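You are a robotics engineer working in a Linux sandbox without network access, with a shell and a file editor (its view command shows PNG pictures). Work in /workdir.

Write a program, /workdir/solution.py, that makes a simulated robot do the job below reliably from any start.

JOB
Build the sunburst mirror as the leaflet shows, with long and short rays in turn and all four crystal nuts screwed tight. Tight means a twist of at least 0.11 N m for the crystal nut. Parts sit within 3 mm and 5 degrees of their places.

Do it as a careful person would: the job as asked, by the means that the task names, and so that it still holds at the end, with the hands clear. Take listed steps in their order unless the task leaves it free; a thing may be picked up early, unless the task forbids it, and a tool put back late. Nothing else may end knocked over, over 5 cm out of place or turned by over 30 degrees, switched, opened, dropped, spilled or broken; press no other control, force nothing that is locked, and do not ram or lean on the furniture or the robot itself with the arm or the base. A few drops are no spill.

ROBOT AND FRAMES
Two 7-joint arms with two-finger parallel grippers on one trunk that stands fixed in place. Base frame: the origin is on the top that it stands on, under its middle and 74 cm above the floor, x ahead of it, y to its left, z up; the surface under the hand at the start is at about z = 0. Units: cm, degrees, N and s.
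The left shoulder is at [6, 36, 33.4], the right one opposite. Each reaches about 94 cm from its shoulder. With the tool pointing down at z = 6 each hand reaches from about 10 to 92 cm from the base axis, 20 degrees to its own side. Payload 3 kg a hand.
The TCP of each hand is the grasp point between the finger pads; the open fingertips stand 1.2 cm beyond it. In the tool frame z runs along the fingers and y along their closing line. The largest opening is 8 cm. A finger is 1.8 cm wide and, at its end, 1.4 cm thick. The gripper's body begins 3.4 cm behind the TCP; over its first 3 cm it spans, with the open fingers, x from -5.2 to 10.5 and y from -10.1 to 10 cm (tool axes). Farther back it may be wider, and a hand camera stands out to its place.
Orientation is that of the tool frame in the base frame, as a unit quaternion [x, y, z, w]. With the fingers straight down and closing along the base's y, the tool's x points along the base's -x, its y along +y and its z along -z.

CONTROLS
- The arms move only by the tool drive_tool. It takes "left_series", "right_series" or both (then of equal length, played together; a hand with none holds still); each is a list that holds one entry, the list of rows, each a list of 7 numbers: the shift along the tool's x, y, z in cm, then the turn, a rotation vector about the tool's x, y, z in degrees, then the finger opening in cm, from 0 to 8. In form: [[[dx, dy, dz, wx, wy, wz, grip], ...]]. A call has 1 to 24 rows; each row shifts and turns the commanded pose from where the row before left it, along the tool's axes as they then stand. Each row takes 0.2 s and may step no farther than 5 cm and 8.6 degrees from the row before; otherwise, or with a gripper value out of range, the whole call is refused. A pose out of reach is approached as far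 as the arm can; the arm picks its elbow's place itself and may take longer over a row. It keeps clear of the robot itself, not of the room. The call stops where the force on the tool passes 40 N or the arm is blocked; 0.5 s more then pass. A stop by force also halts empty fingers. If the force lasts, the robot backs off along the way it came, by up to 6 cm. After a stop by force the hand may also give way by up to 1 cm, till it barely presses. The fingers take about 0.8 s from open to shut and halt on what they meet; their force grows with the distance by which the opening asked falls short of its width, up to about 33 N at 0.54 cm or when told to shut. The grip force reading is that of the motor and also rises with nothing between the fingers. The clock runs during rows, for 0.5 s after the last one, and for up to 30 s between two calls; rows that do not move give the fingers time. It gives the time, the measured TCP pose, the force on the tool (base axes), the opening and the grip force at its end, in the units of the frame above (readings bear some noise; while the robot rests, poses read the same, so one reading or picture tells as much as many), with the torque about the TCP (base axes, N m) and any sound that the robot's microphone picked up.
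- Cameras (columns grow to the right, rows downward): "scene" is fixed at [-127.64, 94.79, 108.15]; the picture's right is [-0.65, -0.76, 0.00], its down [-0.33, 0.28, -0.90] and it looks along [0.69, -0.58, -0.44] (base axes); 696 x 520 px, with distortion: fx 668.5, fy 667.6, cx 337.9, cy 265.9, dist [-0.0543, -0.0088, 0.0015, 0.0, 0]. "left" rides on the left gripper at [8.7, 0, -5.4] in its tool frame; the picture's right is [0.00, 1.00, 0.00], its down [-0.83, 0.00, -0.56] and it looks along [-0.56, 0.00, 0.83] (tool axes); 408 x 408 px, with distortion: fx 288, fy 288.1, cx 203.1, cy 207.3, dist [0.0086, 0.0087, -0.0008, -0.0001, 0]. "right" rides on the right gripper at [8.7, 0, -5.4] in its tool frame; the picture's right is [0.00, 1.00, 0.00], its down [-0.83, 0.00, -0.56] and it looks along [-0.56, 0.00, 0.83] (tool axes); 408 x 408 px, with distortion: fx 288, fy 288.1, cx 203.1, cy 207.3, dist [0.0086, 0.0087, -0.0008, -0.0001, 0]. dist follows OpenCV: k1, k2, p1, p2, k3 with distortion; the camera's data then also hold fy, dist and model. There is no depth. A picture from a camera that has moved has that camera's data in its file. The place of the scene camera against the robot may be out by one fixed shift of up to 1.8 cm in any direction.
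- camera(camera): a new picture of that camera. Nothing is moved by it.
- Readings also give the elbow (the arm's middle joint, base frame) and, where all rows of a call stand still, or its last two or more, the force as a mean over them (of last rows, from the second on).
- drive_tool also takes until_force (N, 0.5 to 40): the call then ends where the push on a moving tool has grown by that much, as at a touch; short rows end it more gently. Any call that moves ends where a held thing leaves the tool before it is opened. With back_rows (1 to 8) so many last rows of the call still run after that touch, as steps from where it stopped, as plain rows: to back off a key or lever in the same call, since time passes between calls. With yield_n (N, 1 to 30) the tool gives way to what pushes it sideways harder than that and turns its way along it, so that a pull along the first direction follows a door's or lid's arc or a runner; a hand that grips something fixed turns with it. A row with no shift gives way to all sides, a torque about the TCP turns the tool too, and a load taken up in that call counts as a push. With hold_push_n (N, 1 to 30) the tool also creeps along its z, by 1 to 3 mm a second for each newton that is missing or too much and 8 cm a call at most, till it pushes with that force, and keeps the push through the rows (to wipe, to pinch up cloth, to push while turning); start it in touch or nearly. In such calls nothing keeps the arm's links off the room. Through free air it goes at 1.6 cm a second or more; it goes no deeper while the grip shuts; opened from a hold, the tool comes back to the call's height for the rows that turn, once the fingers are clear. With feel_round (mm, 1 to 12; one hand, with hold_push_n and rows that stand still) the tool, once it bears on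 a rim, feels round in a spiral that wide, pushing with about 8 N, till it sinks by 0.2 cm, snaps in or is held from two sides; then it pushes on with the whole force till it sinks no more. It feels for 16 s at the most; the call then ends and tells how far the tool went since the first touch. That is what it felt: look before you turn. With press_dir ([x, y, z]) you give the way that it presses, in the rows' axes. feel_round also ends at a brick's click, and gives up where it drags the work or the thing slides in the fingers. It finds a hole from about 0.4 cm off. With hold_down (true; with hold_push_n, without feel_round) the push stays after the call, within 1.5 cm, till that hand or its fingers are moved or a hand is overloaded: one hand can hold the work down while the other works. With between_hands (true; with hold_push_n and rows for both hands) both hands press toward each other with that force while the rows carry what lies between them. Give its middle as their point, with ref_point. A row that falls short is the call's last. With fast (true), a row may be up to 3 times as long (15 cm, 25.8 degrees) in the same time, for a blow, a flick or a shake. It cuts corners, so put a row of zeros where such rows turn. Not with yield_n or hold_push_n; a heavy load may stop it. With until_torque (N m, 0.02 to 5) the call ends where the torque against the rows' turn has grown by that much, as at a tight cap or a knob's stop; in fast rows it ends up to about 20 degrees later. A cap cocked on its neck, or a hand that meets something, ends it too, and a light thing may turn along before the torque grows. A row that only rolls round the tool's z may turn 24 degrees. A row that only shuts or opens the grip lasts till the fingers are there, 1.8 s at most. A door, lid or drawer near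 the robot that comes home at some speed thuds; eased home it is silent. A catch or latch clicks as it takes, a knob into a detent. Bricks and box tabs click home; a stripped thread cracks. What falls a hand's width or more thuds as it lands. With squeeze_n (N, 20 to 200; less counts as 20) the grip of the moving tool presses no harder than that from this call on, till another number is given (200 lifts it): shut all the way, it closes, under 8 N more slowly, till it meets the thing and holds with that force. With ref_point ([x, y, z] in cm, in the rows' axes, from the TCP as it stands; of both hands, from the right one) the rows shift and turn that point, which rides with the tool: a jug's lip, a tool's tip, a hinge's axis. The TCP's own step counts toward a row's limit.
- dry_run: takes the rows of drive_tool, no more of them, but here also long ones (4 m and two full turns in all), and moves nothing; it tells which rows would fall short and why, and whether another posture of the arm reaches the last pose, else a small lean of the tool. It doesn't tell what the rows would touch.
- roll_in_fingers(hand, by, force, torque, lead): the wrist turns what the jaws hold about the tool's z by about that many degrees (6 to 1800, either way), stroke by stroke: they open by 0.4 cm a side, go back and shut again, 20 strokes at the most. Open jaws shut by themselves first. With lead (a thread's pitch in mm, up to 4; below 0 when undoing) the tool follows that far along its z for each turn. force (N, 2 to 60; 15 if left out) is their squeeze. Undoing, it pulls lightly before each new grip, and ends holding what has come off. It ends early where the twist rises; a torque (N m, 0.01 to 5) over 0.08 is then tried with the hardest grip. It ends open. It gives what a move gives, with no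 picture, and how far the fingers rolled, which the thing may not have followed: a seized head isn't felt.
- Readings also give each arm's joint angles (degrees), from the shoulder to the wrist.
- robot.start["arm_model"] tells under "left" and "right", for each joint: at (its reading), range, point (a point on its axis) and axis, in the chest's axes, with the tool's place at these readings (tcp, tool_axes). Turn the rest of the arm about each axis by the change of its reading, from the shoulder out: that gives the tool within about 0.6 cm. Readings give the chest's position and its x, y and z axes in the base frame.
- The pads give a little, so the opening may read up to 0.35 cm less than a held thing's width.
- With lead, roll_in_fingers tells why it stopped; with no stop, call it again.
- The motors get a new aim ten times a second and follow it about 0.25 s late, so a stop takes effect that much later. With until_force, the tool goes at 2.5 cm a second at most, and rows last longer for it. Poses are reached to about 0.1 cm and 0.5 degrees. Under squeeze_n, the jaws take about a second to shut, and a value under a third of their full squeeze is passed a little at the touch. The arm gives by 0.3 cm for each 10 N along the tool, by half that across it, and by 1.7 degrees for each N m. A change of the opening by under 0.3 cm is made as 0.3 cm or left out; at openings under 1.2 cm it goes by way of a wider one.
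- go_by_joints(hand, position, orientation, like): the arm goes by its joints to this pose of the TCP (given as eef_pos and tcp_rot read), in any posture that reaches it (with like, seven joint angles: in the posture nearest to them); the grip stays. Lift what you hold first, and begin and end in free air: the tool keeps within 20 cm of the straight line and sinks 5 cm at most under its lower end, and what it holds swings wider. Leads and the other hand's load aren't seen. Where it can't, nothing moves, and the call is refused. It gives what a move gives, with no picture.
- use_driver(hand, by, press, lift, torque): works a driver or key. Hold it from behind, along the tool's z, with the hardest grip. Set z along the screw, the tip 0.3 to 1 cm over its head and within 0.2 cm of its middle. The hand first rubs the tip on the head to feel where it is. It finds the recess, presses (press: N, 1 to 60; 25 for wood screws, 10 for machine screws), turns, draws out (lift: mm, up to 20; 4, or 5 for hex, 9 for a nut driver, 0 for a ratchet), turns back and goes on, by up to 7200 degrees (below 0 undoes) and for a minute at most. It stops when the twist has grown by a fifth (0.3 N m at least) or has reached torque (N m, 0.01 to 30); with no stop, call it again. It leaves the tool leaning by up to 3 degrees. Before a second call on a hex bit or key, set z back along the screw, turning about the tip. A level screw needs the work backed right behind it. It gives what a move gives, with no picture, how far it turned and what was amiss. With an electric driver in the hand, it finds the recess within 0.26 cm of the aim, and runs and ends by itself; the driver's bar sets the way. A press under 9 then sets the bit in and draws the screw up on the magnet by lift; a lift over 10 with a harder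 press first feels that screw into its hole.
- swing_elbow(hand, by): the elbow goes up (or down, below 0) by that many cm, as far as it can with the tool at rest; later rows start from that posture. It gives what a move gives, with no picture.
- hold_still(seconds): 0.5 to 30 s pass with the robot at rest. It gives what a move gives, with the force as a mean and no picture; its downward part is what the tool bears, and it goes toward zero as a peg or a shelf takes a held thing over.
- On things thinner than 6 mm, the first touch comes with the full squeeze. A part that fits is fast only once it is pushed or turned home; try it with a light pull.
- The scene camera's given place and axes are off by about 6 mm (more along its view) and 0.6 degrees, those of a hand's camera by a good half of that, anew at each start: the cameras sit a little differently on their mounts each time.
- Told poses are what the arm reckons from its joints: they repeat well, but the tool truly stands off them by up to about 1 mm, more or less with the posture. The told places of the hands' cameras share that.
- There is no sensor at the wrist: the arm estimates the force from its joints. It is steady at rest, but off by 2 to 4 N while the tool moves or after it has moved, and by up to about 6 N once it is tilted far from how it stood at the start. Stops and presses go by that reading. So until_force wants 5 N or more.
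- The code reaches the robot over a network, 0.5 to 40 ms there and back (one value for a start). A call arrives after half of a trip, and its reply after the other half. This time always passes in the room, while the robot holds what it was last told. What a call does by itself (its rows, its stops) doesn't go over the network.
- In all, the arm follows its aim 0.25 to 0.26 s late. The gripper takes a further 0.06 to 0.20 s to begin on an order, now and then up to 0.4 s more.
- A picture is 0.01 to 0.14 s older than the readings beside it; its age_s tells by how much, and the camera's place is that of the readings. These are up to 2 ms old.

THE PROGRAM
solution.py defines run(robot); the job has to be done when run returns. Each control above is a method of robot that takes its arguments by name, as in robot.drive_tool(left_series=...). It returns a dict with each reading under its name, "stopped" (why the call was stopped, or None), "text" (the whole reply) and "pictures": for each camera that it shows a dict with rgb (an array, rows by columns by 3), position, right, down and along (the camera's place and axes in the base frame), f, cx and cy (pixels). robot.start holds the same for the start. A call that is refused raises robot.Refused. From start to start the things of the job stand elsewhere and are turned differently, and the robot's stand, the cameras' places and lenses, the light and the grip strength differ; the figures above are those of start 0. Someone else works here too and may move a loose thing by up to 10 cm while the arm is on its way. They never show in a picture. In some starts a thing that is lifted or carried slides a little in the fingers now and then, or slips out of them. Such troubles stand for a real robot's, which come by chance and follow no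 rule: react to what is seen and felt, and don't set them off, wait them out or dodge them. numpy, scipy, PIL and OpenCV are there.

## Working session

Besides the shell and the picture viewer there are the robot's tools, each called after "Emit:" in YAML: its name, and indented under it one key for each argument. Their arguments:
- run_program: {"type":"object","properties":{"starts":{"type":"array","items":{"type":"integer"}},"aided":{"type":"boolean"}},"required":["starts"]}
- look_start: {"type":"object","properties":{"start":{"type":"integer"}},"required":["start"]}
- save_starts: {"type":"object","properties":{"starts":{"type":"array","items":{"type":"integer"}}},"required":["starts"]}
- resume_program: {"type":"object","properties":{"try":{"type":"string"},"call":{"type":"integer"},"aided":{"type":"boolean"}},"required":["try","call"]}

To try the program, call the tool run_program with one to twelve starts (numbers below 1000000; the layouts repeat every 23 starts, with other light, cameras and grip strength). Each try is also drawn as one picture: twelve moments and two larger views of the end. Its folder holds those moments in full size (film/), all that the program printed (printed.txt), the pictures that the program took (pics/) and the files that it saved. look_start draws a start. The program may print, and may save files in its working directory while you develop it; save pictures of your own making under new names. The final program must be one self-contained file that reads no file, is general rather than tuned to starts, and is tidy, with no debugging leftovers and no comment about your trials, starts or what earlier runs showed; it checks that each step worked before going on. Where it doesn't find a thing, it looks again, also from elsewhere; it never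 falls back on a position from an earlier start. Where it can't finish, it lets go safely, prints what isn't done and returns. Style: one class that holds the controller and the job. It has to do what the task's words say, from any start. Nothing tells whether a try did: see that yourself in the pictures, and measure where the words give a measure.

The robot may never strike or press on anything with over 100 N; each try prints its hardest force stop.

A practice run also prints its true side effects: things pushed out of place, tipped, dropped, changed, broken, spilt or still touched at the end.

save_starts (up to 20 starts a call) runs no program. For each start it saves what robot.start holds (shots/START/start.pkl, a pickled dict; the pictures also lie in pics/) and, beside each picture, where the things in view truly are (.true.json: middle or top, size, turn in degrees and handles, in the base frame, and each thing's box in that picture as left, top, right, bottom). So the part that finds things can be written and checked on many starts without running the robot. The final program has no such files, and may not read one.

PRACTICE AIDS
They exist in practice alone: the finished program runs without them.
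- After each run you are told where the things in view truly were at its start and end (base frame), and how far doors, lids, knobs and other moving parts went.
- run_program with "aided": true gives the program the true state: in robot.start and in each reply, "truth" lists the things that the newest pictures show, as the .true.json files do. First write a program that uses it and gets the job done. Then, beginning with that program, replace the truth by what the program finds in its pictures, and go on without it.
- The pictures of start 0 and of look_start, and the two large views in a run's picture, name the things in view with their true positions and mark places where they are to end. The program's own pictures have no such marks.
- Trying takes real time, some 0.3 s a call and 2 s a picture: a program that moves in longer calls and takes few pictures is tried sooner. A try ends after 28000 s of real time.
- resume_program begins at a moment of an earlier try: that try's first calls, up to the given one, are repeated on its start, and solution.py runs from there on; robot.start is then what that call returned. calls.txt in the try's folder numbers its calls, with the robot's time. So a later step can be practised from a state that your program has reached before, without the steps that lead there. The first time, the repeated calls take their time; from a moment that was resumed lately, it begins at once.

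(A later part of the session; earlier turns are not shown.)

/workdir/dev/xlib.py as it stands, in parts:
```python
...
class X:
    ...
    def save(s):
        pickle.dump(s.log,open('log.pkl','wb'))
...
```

```bash
cd /workdir && for d in runs/057_start*; do echo "$d: $(wc -c < $d/printed.txt) $(head -c 300 $d/printed.txt)"; done; export OMP_NUM_THREADS=1 OPENBLAS_NUM_THREADS=1; python dev/ends.py 057; cat dev/ends.py; ls runs/057_start260; head -30 runs/057_start260/calls.txt
```

```text
runs/057_start260: 0 
runs/057_start261: 0 
runs/057_start262: 0 
runs/057_start263: 0 
runs/057_start264: 0 
runs/057_start265: 0 
runs/057_start266: 0 
runs/057_start267: 0 
runs/057_start268: 0 
runs/057_start269: 0 
runs/057_start270: 0 
runs/057_start271: 0 
import sys,glob
from PIL import Image,ImageDraw
ds=sorted(glob.glob('runs/%s_*'%sys.argv[1]))
W=Image.new('RGB',(4*400,3*400))
for i,d in enumerate(ds):
    im=Image.open(d+'/film.png').convert('RGB').crop((760,600,1160,1000));ImageDraw.Draw(im).text((5,5),d[-3:],fill=(255,0,0))
    W.paste(im,(i%4*400,i//4*400))
W.save('v/a.png')
calls.txt
film
film.png
pics
printed.txt
solution.py
1 0.9 s drive_tool
2 2.1 s drive_tool
3 4.0 s go_by_joints
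4 7.2 s go_by_joints
5 7.2 s camera
6 8.9 s go_by_joints
7 9.9 s drive_tool
8 12.8 s go_by_joints
9 13.8 s hold_still
10 13.8 s camera
11 15.6 s go_by_joints
12 16.6 s hold_still
13 16.7 s camera
14 19.1 s go_by_joints
15 20.1 s hold_still
16 20.1 s camera
17 21.9 s go_by_joints
18 22.9 s hold_still
19 22.9 s camera
20 25.4 s go_by_joints
21 26.4 s hold_still
22 26.4 s camera
23 28.0 s go_by_joints
24 29.0 s hold_still
25 29.0 s camera
26 30.5 s go_by_joints
27 31.5 s hold_still
28 31.5 s camera
29 33.9 s go_by_joints
30 34.9 s hold_still
```

View /workdir/v/a.png

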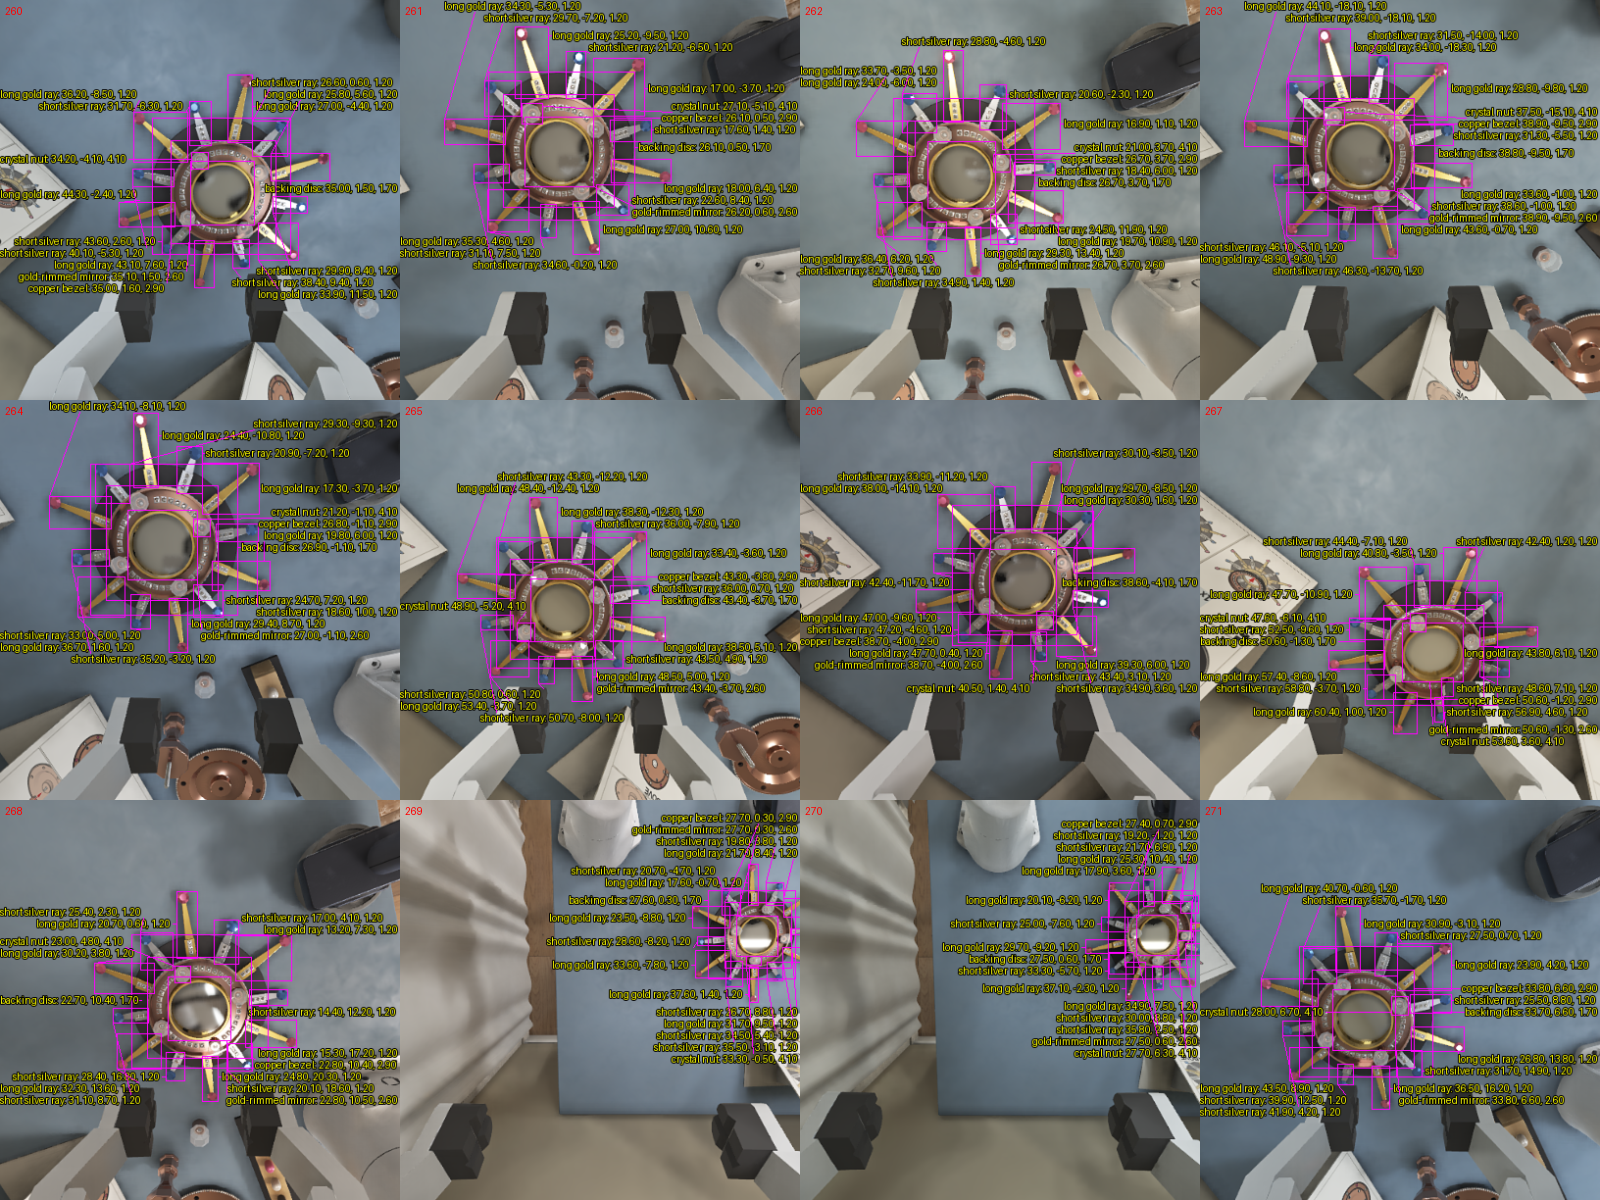

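```bash
cd /workdir && export OMP_NUM_THREADS=1 OPENBLAS_NUM_THREADS=1; cat > dev/lastpics.py <<'E'
import sys,glob
from PIL import Image,ImageDraw
ds=sorted(glob.glob('runs/%s_*'%sys.argv[1]))
W=Image.new('RGB',(4*408,3*408))
for i,d in enumerate(ds):
    fs=sorted(glob.glob(d+'/pics/*.png'),key=lambda f:int(f.split('/')[-1].split('_')[0]))
    fs=[f for f in fs if 'scene' not in f]
    im=Image.open(fs[-1]).convert('RGB');ImageDraw.Draw(im).text((5,5),d[-3:]+' '+fs[-1].split('/')[-1],fill=(255,0,0))
    W.paste(im,(i%4*408,i//4*408))
W.save('v/b.png')
E
python dev/lastpics.py 057; for d in runs/057_start*; do echo "$d: $(awk '{print $4}' $d/calls.txt | sort | uniq -c | tr '\n' ' ')"; done; awk '{ $1="";$2="";$3=""; print }' runs/057_start*/calls.txt | sort | uniq -c | sort -rn | head -20; cat dev/pl.py
```

```text
runs/057_start260:     158 camera     452 drive_tool      96 dry_run      42 go_by_joints      39 hold_still      30 roll_in_fingers       2 swing_elbow 
runs/057_start261:     165 camera     478 drive_tool     102 dry_run      47 go_by_joints      41 hold_still      30 roll_in_fingers 
runs/057_start262:     169 camera     479 drive_tool     105 dry_run      46 go_by_joints      42 hold_still      32 roll_in_fingers       1 swing_elbow 
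runs/057_start263:     158 camera     442 drive_tool      93 dry_run      44 go_by_joints      40 hold_still      30 roll_in_fingers       2 swing_elbow 
runs/057_start264:     163 camera     469 drive_tool     107 dry_run      58 go_by_joints      45 hold_still      30 roll_in_fingers       1 swing_elbow 
runs/057_start265:     161 camera     459 drive_tool      98 dry_run      48 go_by_joints      44 hold_still      31 roll_in_fingers       3 swing_elbow 
runs/057_start266:     162 camera     464 drive_tool      96 dry_run      39 go_by_joints      37 hold_still      30 roll_in_fingers       4 swing_elbow 
runs/057_start267:     162 camera     462 drive_tool      98 dry_run      40 go_by_joints      44 hold_still      36 roll_in_fingers       3 swing_elbow 
runs/057_start268:     165 camera     485 drive_tool     106 dry_run      51 go_by_joints      41 hold_still      32 roll_in_fingers       3 swing_elbow 
runs/057_start269:     166 camera     483 drive_tool     109 dry_run      45 go_by_joints      40 hold_still      31 roll_in_fingers       6 swing_elbow 
runs/057_start270:     191 camera     531 drive_tool     122 dry_run      62 go_by_joints      54 hold_still      31 roll_in_fingers       7 swing_elbow 
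runs/057_start271:     165 camera     474 drive_tool      98 dry_run      44 go_by_joints      40 hold_still      30 roll_in_fingers       6 swing_elbow 
   5678    drive_tool
   1985    camera
   1230    dry_run
    566    go_by_joints
    507    hold_still
    373    roll_in_fingers
     38    swing_elbow
import sys,glob,json,numpy as np
d='runs/'+sys.argv[1]
T={int(l.split()[0]):float(l.split()[1]) for l in open(d+'/calls.txt')}
out=[]
for f in sorted(glob.glob(d+'/pics/*.json')):
    n=int(f.split('/')[-1][:3]);j=json.load(open(f))
    if n==0: continue
    R=np.array([j['right'],j['down'],j['along']]).T@np.array([[0,1,0],[-.83,0,-.56],[-.56,0,.83]])
    p=np.array(j['position'])-R@[8.7,0,-5.4]
    out.append('%d@%d(%.0f,%.0f,%.1f t%.0f)'%(n,T.get(n,-1),*p,np.degrees(np.arccos(min(1,-R[2,2])))))
print(' '.join(out))
```

View /workdir/v/b.png

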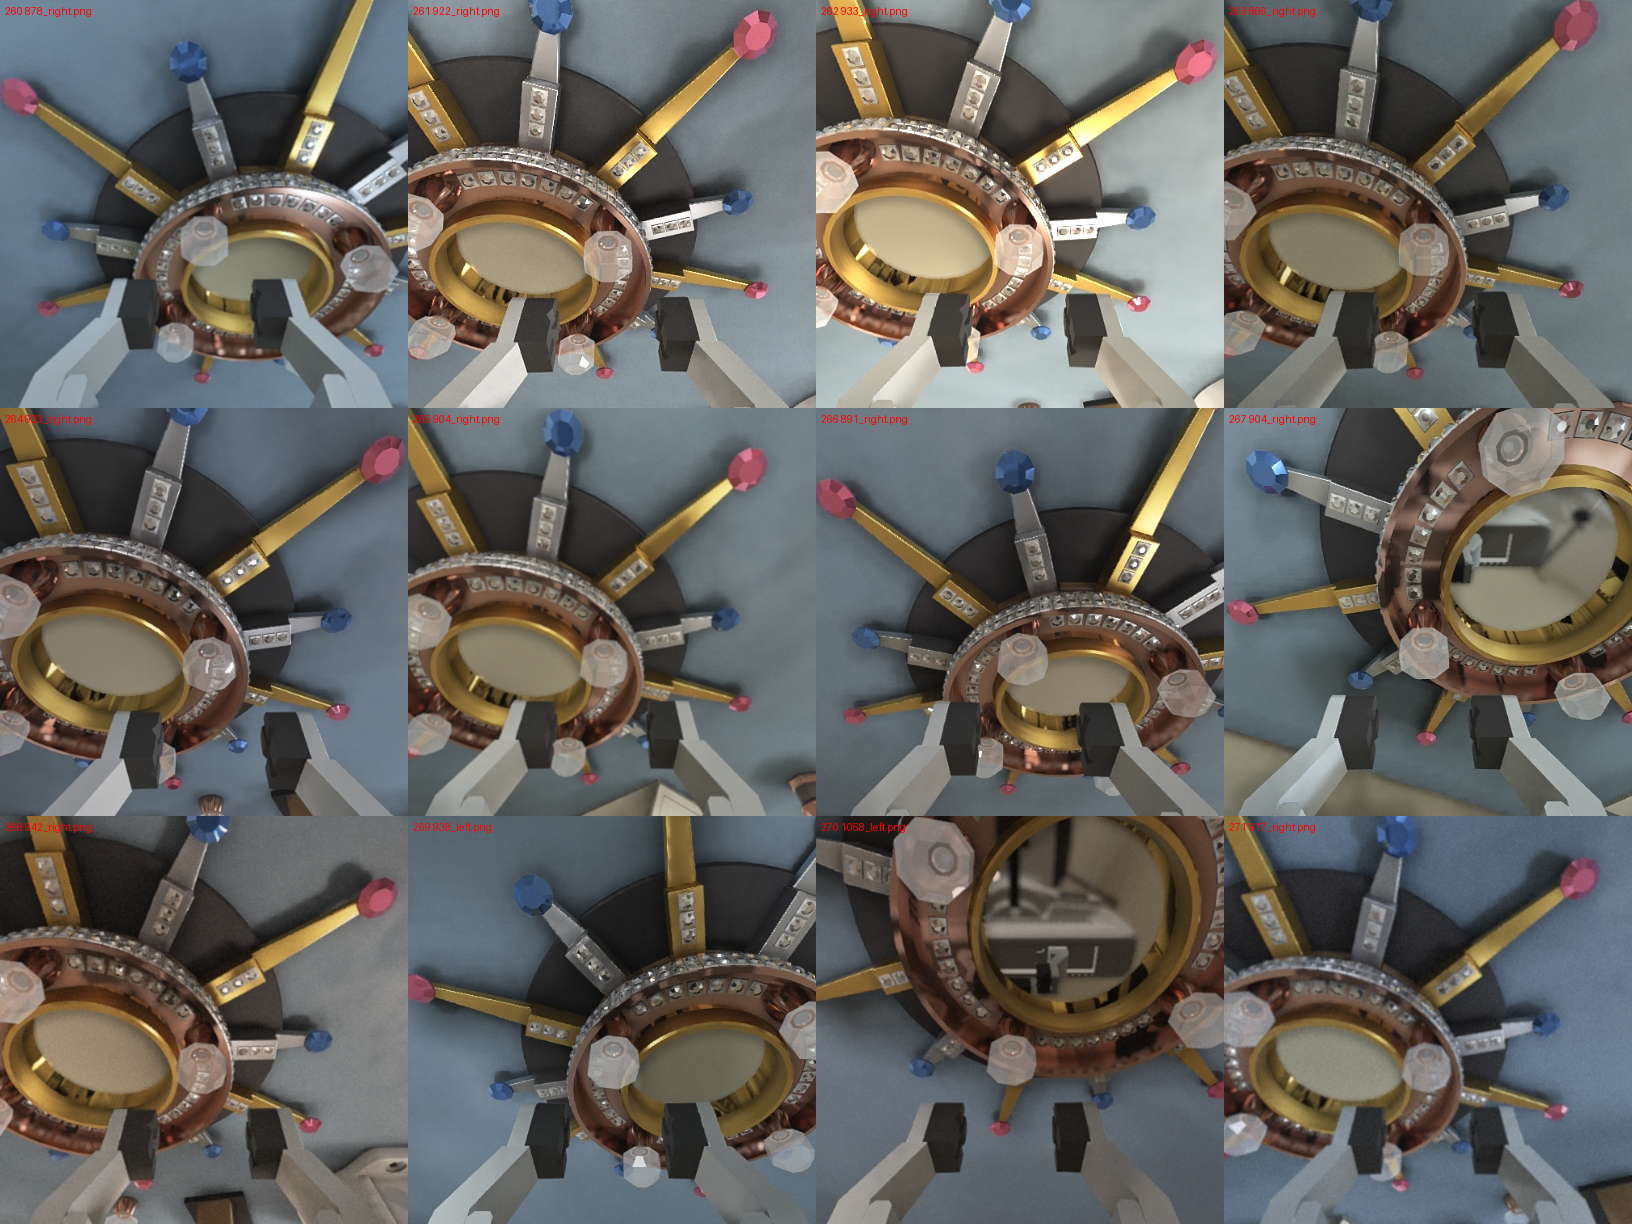

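```bash
cd /workdir && export OMP_NUM_THREADS=1 OPENBLAS_NUM_THREADS=1; ls runs/057_start270/film; ls runs/057_start270/pics | wc -l; python dev/pl.py 057_start270; cat dev/pm.py
```

```text
00_0s.png
01_60s.png
02_108s.png
03_172s.png
04_271s.png
05_429s.png
06_660s.png
07_814s.png
08_1022s.png
09_1300s.png
10_1640s.png
11_1968s.png
388
6@5(40,-36,45.1 t24) 7@7(40,36,45.1 t24) 13@15(12,72,31.1 t27) 16@18(30,63,31.1 t27) 20@21(41,46,31.1 t27) 23@24(41,26,31.1 t27) 27@28(30,9,31.0 t27) 30@32(14,1,31.1 t27) 34@35(24,-13,34.1 t15) 37@39(45,1,34.1 t15) 41@42(56,23,34.1 t14) 44@44(56,49,34.1 t14) 48@65(45,71,34.1 t15) 51@68(25,84,34.0 t14) 57@74(35,13,18.3 t28) 60@78(31,21,9.0 t24) 64@87(29,18,6.1 t12) 67@90(27,15,9.0 t24) 71@93(26,19,7.2 t11) 80@105(20,3,31.0 t27) 84@109(20,-2,7.6 t0) 93@117(23,-24,3.0 t0) 100@123(22,1,8.7 t0) 100@123(28,6,8.8 t0) 102@127(27,-5,8.7 t0) 102@127(17,-16,9.1 t0) 103@128(33,0,8.6 t0) 104@129(22,1,8.7 t0) 104@129(28,6,8.7 t0) 105@129(27,-5,8.8 t0) 110@136(11,-16,4.0 t0) 118@144(14,-10,8.9 t0) 126@154(27,-22,4.0 t0) 135@163(33,-7,7.6 t0) 143@171(47,-13,3.1 t0) 151@182(43,-5,7.6 t0) 159@194(52,-11,3.1 t0) 167@201(38,-4,7.7 t0) 175@215(40,30,3.1 t0) 186@228(24,5,31.1 t27) 190@233(27,-2,7.6 t0) 199@248(45,47,3.4 t0) 211@260(15,1,31.1 t27) 216@275(14,7,7.9 t6) 225@288(37,55,3.3 t0) 235@297(41,58,22.1 t25) 239@301(44,51,22.0 t25) 243@305(36,63,22.1 t25) 248@309(32,16,22.0 t25) 255@316(12,71,31.1 t27) 259@324(30,63,31.1 t27) 262@331(41,46,31.1 t27) 265@338(41,26,31.1 t27) 268@348(30,9,31.0 t26) 271@351(13,1,31.1 t26) 275@354(24,-13,34.1 t15) 278@356(45,1,34.1 t15) 281@359(56,23,34.1 t14) 284@362(56,49,34.0 t14) 287@365(45,71,34.0 t15) 290@368(26,84,34.1 t15) 296@382(30,14,9.6 t0) 309@397(28,-5,22.0 t24) 313@402(33,-8,18.0 t28) 317@404(28,-0,9.1 t0) 320@411(28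,-0,6.1 t0) 324@413(28,-0,9.0 t0) 327@417(28,-0,7.1 t0) 335@430(42,31,31.1 t27) 340@436(40,30,7.6 t0) 347@443(30,-11,4.0 t0) 349@444(30,-8,3.8 t0) 351@448(30,-8,2.2 t0) 354@452(30,-8,7.2 t0) 361@462(41,46,31.1 t27) 365@465(44,47,7.6 t0) 374@477(38,-3,4.0 t0) 376@478(36,-3,3.7 t0) 378@481(36,-3,2.1 t0) 381@488(36,-3,7.1 t0) 387@497(42,41,31.1 t27) 391@499(37,44,7.5 t0) 399@511(36,7,4.1 t0) 401@514(34,6,3.8 t0) 403@517(34,6,2.2 t0) 406@520(34,6,7.2 t0) 412@529(37,55,31.1 t27) 417@534(38,56,7.7 t0) 425@545(20,-8,4.0 t0) 427@548(22,-6,3.7 t0) 429@550(22,-6,2.1 t0) 432@554(22,-6,7.1 t0) 440@570(42,41,31.1 t27) 444@575(28,45,7.1 t32) 451@587(39,28,3.7 t32) 459@599(39,28,7.6 t0) 467@616(17,3,3.9 t0) 469@617(20,2,3.8 t0) 471@623(20,2,2.2 t0) 474@627(20,2,7.2 t0) 482@641(41,30,31.1 t27) 487@651(23,32,6.2 t50) 497@664(24,25,22.1 t25) 503@676(22,29,6.0 t50) 514@692(31,11,22.0 t25) 520@700(28,16,7.7 t12) 528@708(38,19,3.2 t12) 540@719(38,19,31.1 t27) 544@725(38,19,7.6 t0) 552@734(25,11,4.0 t0) 554@735(26,8,3.7 t0) 556@738(26,8,2.2 t0) 559@741(26,8,7.2 t0) 568@753(30,9,31.1 t26) 572@756(47,-13,7.6 t0) 579@765(35,-8,4.0 t0) 581@768(34,-6,3.7 t0) 583@771(33,-6,2.2 t0) 586@774(33,-6,7.3 t0) 589@778(52,-11,7.5 t0) 596@785(25,-11,4.1 t0) 598@789(25,-8,3.6 t0) 601@795(25,-8,2.2 t0) 604@800(25,-8,7.1 t0) 607@801(23,-24,7.5 t0) 614@810(38,2,4.0 t0) 616@814(36,2,3.7 t0) 618@817(36,2,2.1 t0) 621@819(36,2,7.2 t0) 627@828(41,42,31.1 t27) 631@834(31,46,7.4 t21) 639@841(39,45,3.4 t21) 646@853(39,45,7.6 t0) 654@866(17,-3,4.4 t0) 656@872(17,-3,4.0 t0) 658@875(19,-2,3.8 t0) 660@876(20,-2,2.2 t0) 663@880(20,-2,7.2 t0) 671@889(42,35,31.1 t27) 675@895(41,38,8.0 t13) 682@903(31,10,4.4 t0) 684@905(31,10,4.4 t6) 686@910(30,8,4.2 t7) 688@913(30,8,2.7 t7) 691@918(30,8,7.7 t7) 698@927(42,42,31.0 t27) 704@934(24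,42,6.5 t42) 715@947(37,39,22.1 t25) 719@950(31,44,7.4 t22) 726@959(40,40,3.4 t22) 733@967(40,40,7.6 t0) 742@982(20,8,4.2 t0) 744@985(22,6,3.7 t0) 746@987(22,6,2.2 t0) 749@989(22,6,7.2 t0) 754@994(30,-5,18.1 t25) 759@1001(34,-28,7.9 t0) 766@1078(25,-3,6.5 t0) 768@1106(25,-3,5.9 t0) 770@1134(25,-3,3.8 t0) 773@1137(25,-3,8.8 t0) 781@1152(28,64,31.0 t27) 785@1156(31,57,8.1 t0) 793@1166(23,-5,6.9 t0) 795@1168(23,-5,6.0 t0) 797@1187(23,-5,4.3 t0) 800@1217(23,-5,9.3 t0) 804@1273(11,-16,9.1 t0) 811@1308(33,-0,7.6 t0) 813@1316(33,-0,6.9 t0) 831@1330(33,-0,10.8 t0) 839@1337(18,2,31.1 t27) 843@1341(27,-22,9.0 t0) 850@1348(28,-6,7.5 t0) 852@1355(28,-6,6.9 t0) 869@1510(28,-6,10.7 t0) 877@1518(13,1,31.1 t26) 887@1531(10,-19,9.0 t12) 894@1538(11,-16,4.3 t12) 901@1548(11,-16,8.9 t0) 908@1612(22,0,7.4 t0) 910@1640(22,0,6.9 t0) 928@1736(22,0,10.8 t0) 935@1759(13,1,31.0 t27) 939@1764(20,-28,8.8 t12) 946@1803(23,-24,4.1 t12) 953@1846(23,-24,9.0 t0) 961@1883(28,6,7.3 t0) 964@1885(28,6,6.9 t0) 981@1928(28,6,10.7 t0) 988@1946(33,0,8.8 t0)
import sys,glob
from PIL import Image,ImageDraw
ns=sys.argv[2].split(',');c=4 if len(ns)>9 else 3 if len(ns)>4 else 2
W=Image.new('RGB',(c*408,-(-len(ns)//c)*408))
for i,n in enumerate(ns):
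    im=Image.open(glob.glob('runs/%s/pics/%03d_*.png'%(sys.argv[1],int(n)))[0]).convert('RGB');ImageDraw.Draw(im).text((5,5),n,fill=(255,0,0))
    W.paste(im,(i%c*408,i//c*408))
W.save('v/a.png')
```

```bash
cd /workdir && grep -n "def \|^class " solution.py | sed -n 1,200p
```

```text
28:def pose(x=0.0, y=0.0, z=0.0, yaw=0.0, pitch=0.0, roll=0.0):
35:def nudge(step):
43:def offset(start, end):
49:def raised(matrix, height):
53:def levelled(matrix, z=0.0):
57:def carry(matrix, points):
61:def yaw_of(matrix):
65:def tilt_of(matrix):
69:def distance(one, other):
74:def is_near(one, other, length, angle):
79:def wrap(angle, period=360.0):
83:def ring(radius, z, count=24, x=0.0, y=0.0, phase=0.0):
88:def box(xs, ys, zs):
92:def prism(profile, count=24, x=0.0, y=0.0, phase=0.0):
121:def new_part(kind, place, stray=False):
129:def without(parts, *left_out):
133:def stud_at(angle):
137:def solids(kind):
160:def line_edge(start, end, count):
166:def round_edge(radius, z, count, x=0.0, y=0.0):
172:def brink(edge, eye):
177:def front(edge, eye):
181:def outline(corners, eye, spacing=0.25):
190:def beside(edge, silhouette, eye):
196:def moved(edge, place):
200:def disc_edges(eye):
209:def stud_edges(eye):
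215:def ray_edges(kind, eye):
225:def side_edges(eye):
230:def mirror_edges(eye):
239:def bezel_edges(eye):
248:def nut_edges(eye):
255:def lying_nut_edges(eye):
266:def edges_of(kind, eye):
275:def make_view(picture, hand, opening):
294:def set_mount(view, error):
299:def finger_solids(opening):
307:def project(view, points):
318:def in_frame(view, pixels, margin):
322:def sample(image, pixels, outside=0.0):
330:def disk(radius):
334:def covered(view, bodies, margin=0):
342:def placed_solids(parts):
346:def table_tone(views):
353:def ramp(values, zero, one):
357:def classify(view, tone):
380:def colour_at(view, colour, points, hidden=None):
386:def share(values, axis=-1):
392:def ground_grid(view, z, cell, reach=36.0):
400:def ring_kernel(inner, outer, cell):
408:def weighted(values, kernel):
412:def ring_share(values, inner, outer, cell):
419:def peaks(score, least, apart):
442:def find_round(view, kind, hidden=None):
454:def find_rays(view, kind):
480:def edge_profiles(view, edges, place, steps, hidden):
493:def eye_in(view, place):
497:def pixels_per_cm(view, place):
501:def edge_score(view, kind, place, hidden=None):
508:def best_match(view, kind, places, hidden=None):
512:def match_edges(view, edges, place, reach, hidden):
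525:def fit_edges(views, kind, start, spread, reaches=(6, 4, 2.5, 2), hiding=(), riders=(), mount=None):
538:    def settle(values):
544:    def misses(values):
566:def first_good(fits):
578:def orient_bezel(view, place):
591:def fit_rough(view, kind, place, hiding=(), height_spread=0.01):
612:def calibrate(views, place, mount):
621:def presence(view, part, others=()):
638:def find_parts(views, kind, others=()):
670:def roundness(view, grid, radius, cell, hidden):
681:def find_landmarks(views, kind, middle, others):
703:def nut_colours(views, part):
713:def fit_stray(views, kind, start):
724:def take_pose(part, place):
733:def stray_at(views, kind, point):
751:def roll_of(view, ray):
759:def orient_bare_disc(views, place):
765:def stud_feet(view, place):
771:def orient_disc(view, place, fitted):
793:def map_points(z=0.0):
798:def map_cells(points):
803:def carve_heights(views, parts):
828:def with_robot(heights, worker, idler):
841:def find_leaflets(heights):
866:def lean_leaflet(heights, leaflet):
874:def heights_of(parts, hollow=False):
891:def grown(heights, margin):
895:def room_around(taken):
908:def arm_model(start, side):
920:def forward(arm, joints):
933:def polar(arm, hand):
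941:def from_polar(arm, radius, bearing, z, yaw=0.0, pitch=0.0, roll=0.0):
945:def solve_joints(arm, hand):
962:def is_handy(arm, hand):
968:def unwinding_paths(arm, joints, hand):
979:def hand_points(opening):
989:def wrist_points(arm, hand):
995:def forearm_points(arm, joints):
1002:def underside(kind):
1010:def footprint(part):
1014:def runs_into(points, part, margin):
1020:def straight(start, end, step=1.0):
1027:def through(*stops, step=1.0):
1032:def swing(arm, stops):
1062:def opening_for(kind, grasp):
1067:def carry_height(kind):
1072:def leaning(kind, spot, pitch, roll=0):
1082:def plan_righting(nut):
1099:def grasps(kind):
1123:def holds_well(part):
1130:def hugging(start, path, heights, points, least):
1141:def after_lift_off(start, path):
1146:def seats(kind):
1158:class SunburstBuilder:
1161:    def __init__(self, robot):
1182:    def arm(self):
1186:    def hand(self):
1192:    def joints(self):
1196:    def contorted(self):
1201:    def width(self):
1205:    def slipped(self):
1209:    def call(self, control, **arguments):
1212:    def drive(self, path, stride=4.5, rests=1, **options):
1226:    def series(self, stops):
1231:    def move(self, goal, stride=4.5, **options):
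1234:    def lower(self, goal, stride=0.4):
1238:    def haul(self, goal):
1247:    def set_fingers(self, opening):
1251:    def jump(self, goal):
1262:    def assembly(self):
1267:    def obstacles(self, left_out=()):
1272:    def is_clear(self, path, heights, opening, cargo=()):
1279:    def has_room(self, place):
1287:    def is_free(self, path, heights, opening, cargo=()):
1292:    def cargo(self):
1296:    def reaches(self, path):
1301:    def ways(self, goal):
1321:    def route(self, goal, *onward):
1336:    def follow(self, path):
1347:    def back_off(self):
1358:    def unwind(self):
1368:    def travel(self, goal, *onward):
1377:    def was_missed(self, goal):
1380:    def approach(self, options, opening=None):
1391:    def rise(self):
1400:    def swing_round(self, radius, bearing, *rest):
1406:    def right_elbow(self):
1419:    def look(self):
1425:    def spot_disc(self, views):
1433:    def choose_arm(self):
1452:    def sweep(self, twist=0.0):
1463:    def survey(self):
1486:    def missing(self, kind):
1489:    def all_known(self):
1492:    def mapped(self, part):
1497:    def doubt(self, part):
1506:    def strikes(self, part):
1510:    def take_stock(self, views):
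1524:    def take_strays(self, views, place):
1535:    def look_down_on(self, place, height, turn=0.0):
1547:    def turn_to(self, place):
1556:    def search_around(self, place):
1573:    def search(self, place):
1585:    def track(self, view, part):
1606:    def in_front(self, *kinds):
1612:    def track_disc(self, view):
1627:    def find_disc(self):
1639:    def calibrate_close(self):
1657:    def free_grasps(self, part, heights):
1672:    def grasp_cost(self, kind, place, heights):
1675:    def recognise(self, part):
1683:    def relocate(self, part):
1687:    def dismiss(self, part):
1692:    def pick(self, part):
1733:    def close_on(self, part, grasp):
1756:    def roll_over(self, ray):
1775:    def still_held(self):
1784:    def keep_out(self):
1793:    def parking_places(self, shun):
1815:    def park(self, shun=False):
1840:    def set_down(self):
1845:    def release(self):
1850:    def measure_held(self, view):
1871:    def free_up(self, part, *waiting):
1885:    def clear_away(self, parts, points, *waiting):
1898:    def fingertip_touches(self, part, heights):
1927:    def drags(self, part):
1943:        def clearance(place):
1964:    def draw_out(self, part, touch, shift):
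1985:    def in_the_way(self):
1989:    def suits(self, place, room, slack=0.0):
1993:    def choose_spot(self, room):
2010:    def handles(self, way):
2034:    def slide_disc(self):
2058:    def place_disc(self):
2079:    def effort(self, part):
2086:    def free_seats(self):
2100:    def above(self, seat, height):
2104:    def line_up(self, seat, height, tolerance):
```

```bash
cd /workdir && export OMP_NUM_THREADS=1 OPENBLAS_NUM_THREADS=1; python dev/pm.py 057_start270 216,225,235,239,248,412,487,497,503,514,887,939; sed -n 1770,1850p solution.py; sed -n 2104,2293p solution.py
```

```text
        self.drive([raised(place, pressed) for place in arc], 0.15)
        self.move(raised(self.hand, HOVER - 1))
        self.relocate(ray)
        return True

    def still_held(self):
        """Whether the part is still between the fingers. If not, it is looked for."""
        if not self.slipped:
            return True
        self.held, place = None, self.hand @ self.held.grip
        self.move(raised(self.hand, 4), 2.0)
        self.search(place)
        return False

    def keep_out(self):
        """The cells of the map that the disc needs: its way to the work spot and the room around that."""
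        points, start = map_points()[..., :2], self.disc.pose[:2, 3]
        way = self.spot[:2, 3] - start
        along = np.clip((points - start) @ way / max(way @ way, 1e-6), 0, 1)
        reach = WORK_ROOM if self.fitted else PLATE_RADIUS + 2.5
        return ((np.linalg.norm(points - start - along[..., None] * way, axis=-1) < reach)
                | (np.linalg.norm(points - self.spot[:2, 3], axis=-1) < WORK_ROOM))

    def parking_places(self, shun):
        """Free poses on the table for the held part from which it is easy to take again, the nearest first."""
        part, heights, here = self.held, self.obstacles(), self.hand
        room, roomy = room_around((heights > 0) | self.keep_out() | shun), grown(heights, 3.0 if part.rolled else 0.75)
        beneath = levelled(np.linalg.inv(levelled(np.linalg.inv(part.grip))))
        hemmed, options = np.maximum(12 - room_around(self.ground > 5), 0), []
        ahead = -yaw_of(beneath) if part.kind == "lying nut" else 0
        for radius, bearing, turn in itertools.product(range(34, 70, 2), range(-100, 101, 2), range(-50, 51, 25)):
            hand = from_polar(self.arm, radius, bearing, 0, ahead + turn)
            options.append((distance(hand, here) + 0.5 * distance(hand, self.spot) + 0.05 * abs(turn)
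                            + 2 * hemmed[map_cells(hand[:3, 3])], hand))
        offered = [part.pose]
        for _, hand in sorted(options, key=lambda option: option[0]):
            place = hand @ beneath
            goal = place @ np.linalg.inv(part.grip)
            if (room[map_cells(carry(place, underside(part.kind)))].min() > 2.0
                    and all(distance(place, other) > 4 for other in offered)
                    and self.is_free([goal, raised(goal, HOVER)], roomy, part.opening) and is_handy(self.arm, goal)
                    and self.grasp_cost(part.kind, place, roomy) < 10):
                offered.append(place)
                yield place

    def park(self, shun=False):
        """Put the held part down on a free spot of the table. If something is felt there, it goes elsewhere."""
        part, hover = self.held, carry_height(self.held.kind)
        place = self.approach((place, *(raised(place, height) @ np.linalg.inv(part.grip) for height in (hover, 0, 9)))
                              for place in self.parking_places(shun))
        if not self.still_held():
            return
        if place is None:
            self.set_down()
            return self.search(self.hand)
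        measured = not part.rolled and abs(part.tip) < 20 and self.measure_held(self.look())
        goal = raised(place, -0.03) @ np.linalg.inv(part.grip)
        if measured:
            self.move(raised(goal, hover))
        self.lower(goal, 0.25)
        if not self.still_held():
            return
        part.pose = place
        if measured and not part.stray and self.hand[2, 3] > goal[2, 3] + 0.5:
            self.move(raised(self.hand, 1), 1.2)
            return self.park(shun | (grown(heights_of([part]), 6) > 0))
        part.stray = part.rolled != 0 or part.kind == "lying nut"
        self.loose.append(part)
        self.release()

    def set_down(self):
        """Lower the held part right where it is until it touches, and let go."""
        self.lower(raised(self.hand, -self.hand[2, 3]))
        self.release()

    def release(self):
        part, self.held = self.held, None
        self.set_fingers(part.opening)
        self.move(raised(self.hand, HOVER - 1), 2.5)

    def measure_held(self, view):
    def line_up(self, seat, height, tolerance):
        """Steer the held part by sight until it stands right above its seat. False if that fails."""
        for _ in range(4):
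            view = self.look()
            if not (self.measure_held(view) and self.track_disc(view)):
                return False
            miss = offset(raised(self.disc.pose @ seat, height), self.hand @ self.held.grip)
            if np.linalg.norm(miss[:2]) < tolerance and abs(miss[2]) < 0.3 and np.linalg.norm(miss[3:]) < 1.5:
                return True
            self.move(self.above(seat, height), 1.5)
            tolerance += 0.05
        return False

    def sink(self, seat):
        """Lower the lined-up part onto its seat, feeling for the way in if it hangs. False if it doesn't get there."""
        part = self.held
        rest, slack = THREAD_LENGTH if part.kind == "nut" else 0, SEAT_SLACK[part.kind]

        def is_down():
            return offset(self.disc.pose @ seat, self.hand @ part.grip)[2] - rest < slack

        stops = [self.above(seat, rest - 0.08)]
        if part.kind in GEM_AT:
            stops[:0] = self.above(seat @ HUB_CLEARANCE, 1.1), self.above(seat, 0.95)
        self.drive(through(self.hand, *stops, step=0.08), 0.17, until_force=7.0)
        if not (is_down() or self.slipped):
            self.drive([self.hand], rests=4, hold_push_n=6.0, feel_round=2.5,
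                       press_dir=(-(self.hand @ HAND_TO_TOOL)[2, :3]).tolist())
            slack += 0.03
        return is_down() and not self.slipped and (part.kind == "nut" or self.is_seated(self.look(), part.kind, seat))

    def turn_nut(self, nut, turns):
        """Turn the nut between the fingers, by some turns at the most. True as soon as it holds the twist.

        If the fingers shut on nothing, it no longer counts as fitted.
        """
        x, y, _ = self.hand[:3, 3]
        self.call("hold_still", seconds=0.5)
        if self.hand[2, 3] > self.nut_station(nut)[2, 3] + 0.13:    # it gave way after the touch, or the nut has slid
            self.set_fingers(APPROACH_OPENING["nut"])
            self.move(pose(x, y, self.nut_station(nut)[2, 3], yaw_of(self.hand)))
        for _ in range(turns):
            self.call("roll_in_fingers", hand=self.side, by=360.0, force=15.0, torque=TWIST, lead=10 * THREAD_PITCH)
            self.opening = APPROACH_OPENING["nut"]
            nut.turned += abs(self.reading["fingers rolled"])
            if self.width < 1:
                self.fitted = without(self.fitted, nut)
                return False
            if self.reading["stopped"]:
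                return "twist" in self.reading["stopped"]
            self.move(pose(x, y, self.nut_station(nut)[2, 3], yaw_of(self.hand)))
        return False

    def nut_station(self, nut):
        """Where the hand stands to turn a nut on its stud, with the fingertips above the bezel."""
        return raised(self.disc.pose @ nut.seat, NUT_GRIP + max(0.1, THREAD_LENGTH - THREAD_PITCH * nut.turned / 360))

    def tighten(self, nut):
        """Turn a nut until it holds the twist. True if it did so without having moved."""
        bearing, heights = polar(self.arm, self.nut_station(nut))[1], self.obstacles(self.assembly())
        goals = [pose(*self.nut_station(nut)[:3, 3], bearing + self.arm.sense * turn) for turn in (0, 45, -45, 90)]
        if not self.approach(((True, raised(goal, 3), goal) for goal in goals
                              if self.is_free([goal], heights, APPROACH_OPENING["nut"])), APPROACH_OPENING["nut"]):
            return False
        if not self.track_disc(self.look()):
            self.find_disc()
            return False
        goal, before = pose(*self.nut_station(nut)[:3, 3], yaw_of(self.hand)), nut.turned
        holds = self.move(raised(goal, 2.5)) and self.lower(goal) and self.turn_nut(nut, 3)
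        self.move(raised(self.hand, 3), 2.5)
        return holds and nut.turned - before < 40

    def tighten_nuts(self):
        """Go over the nuts crosswise until all four in a row hold the twist without moving. False if one is gone."""
        nuts = sorted((part for part in self.fitted if part.kind == "nut"), key=lambda nut: yaw_of(nut.seat))
        in_a_row = 0
        for nut in [nuts[index] for index in (0, 2, 1, 3)] * 6:
            in_a_row = in_a_row + 1 if self.tighten(nut) else 0
            if in_a_row == len(nuts) or self.lacking():
                return not self.lacking()
        raise RuntimeError("the nuts would not get tight")

    def put_in(self):
        """Put the held part on its seat and check that it sits there."""
        part = self.held
        if not holds_well(part):
            return self.park()
        if part.kind in GEM_AT:
            outsides, high, close, aside = (2.5, 0), 1.8, 1.55, HUB_CLEARANCE
        else:
            outsides, high = (0,), STUD_TOP + 1.0 - seats(part.kind)[0][2, 3]
            close, aside = high - 0.55, np.eye(4)
        entries = [(seat, seat @ pose(x=outside)) for seat in self.free_seats() for outside in outsides]
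        chosen = self.approach(((seat, entry), self.above(entry, high), self.above(seat, 0), self.above(seat, HOVER))
                               for seat, entry in entries)
        if not self.still_held():
            return
        if chosen is None:
            return self.park()
        seat, entry = chosen
        if self.line_up(entry, high, 0.4):
            for _ in range(2):
                self.move(self.above(seat @ aside, close), 1.5)
                if self.slipped or not self.line_up(seat @ aside, close, 0.12):
                    break
                if self.sink(seat):
                    part.seat, part.turned = seat, 0
                    self.fitted.append(part)
                    if part.kind == "nut":
                        self.turn_nut(part, LOOSE_TURNS)
                    self.release()
                    return self.check_seated(part)
            if not self.slipped:
                self.move(raised(self.hand, high + 1 - offset(self.disc.pose @ seat, self.hand @ part.grip)[2]), 1.0)
        if self.still_held():
            self.park()
        self.find_disc()

    def is_seated(self, view, kind, seat):
        """Whether a picture shows a part on its seat. The hub hides some of a ray, the mirror some of the bezel."""
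        hub, rim = ((HUB_RADIUS, 0), (HUB_RADIUS, HUB_TOP)), ((RIM_OUTER, HUB_TOP), (RIM_OUTER, HUB_TOP + RIM_TOP))
        hiding = [hub] if kind in GEM_AT else [rim] if kind == "bezel" else []
        fit = fit_edges([view], kind, self.disc.pose @ seat, (0.3, 0.3, 0.03, 0.2, 0.2, 3), (7, 4, 2.5, 2),
                        [carry(self.disc.pose, prism(profile)) for profile in hiding])
        return fit.quality > 0.55 and distance(fit.pose, self.disc.pose @ seat) < 0.27

    def check_seated(self, part):
        view = self.look()
        if not (self.track_disc(view) and self.is_seated(view, part.kind, part.seat)):
            self.inspect([part])

    def inspect(self, parts):
        """Look at fitted parts from above. False if some aren't on their seats; those are then looked for."""
        for height, turn in ((18, 0), (18, 40), (18, -40), (24, 0)):
            view = self.look_down_on(self.disc.pose, height, turn)
            if view is not None and self.track_disc(view):
                parts = [part for part in parts if not self.is_seated(view, part.kind, part.seat)]
            else:
                self.find_disc()
            if not parts:
                return True
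        self.fitted = without(self.fitted, *parts)
        self.search(self.disc.pose)
        return False

    def add(self, kind):
        """Take a step toward bringing a part of a kind to its place. Stray parts are cleared up first."""
        self.place_disc()
        parts = [part for part in self.loose if part.stray] or [part for part in self.loose if part.kind == kind]
        if self.pick(min(parts, key=self.effort)):
            self.put_in()

    def lacking(self):
        """The kinds of parts that are still to be put in, in the leaflet's order."""
        return [kind for kind, count in KIT.items() if sum(part.kind == kind for part in self.fitted) < count]

    def build(self):
        self.choose_arm()
        self.survey()
        self.calibrate_close()
        self.place_disc()
        self.calibrate_close()
        in_vain = 0
        while self.lacking() or not self.tighten_nuts():
            kind, count = self.lacking()[0], len(self.fitted)
            if in_vain > 20:
                raise RuntimeError(f"a {kind} would not go in")
            if kind != "mirror" or self.inspect(self.fitted):
                self.add(kind)
            in_vain = 0 if len(self.fitted) > count else in_vain + 1

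    def withdraw(self):
        """Put down what the hand still holds, and lift it clear."""
        if self.held:
            self.set_down()
        if self.ground is not None:
            self.rise()


def run(robot):
    builder = SunburstBuilder(robot)
    try:
        builder.build()
    except Exception as trouble:
        undone = [f"{kind} fitting" for kind in builder.lacking()] + ["nut tightening"]
        print(f"Stopped: {trouble}. Not done: {', '.join(undone)}.")
    try:
        builder.withdraw()
    except robot.Refused as trouble:
        print(f"The hand could not be lifted clear: {trouble}.")
```

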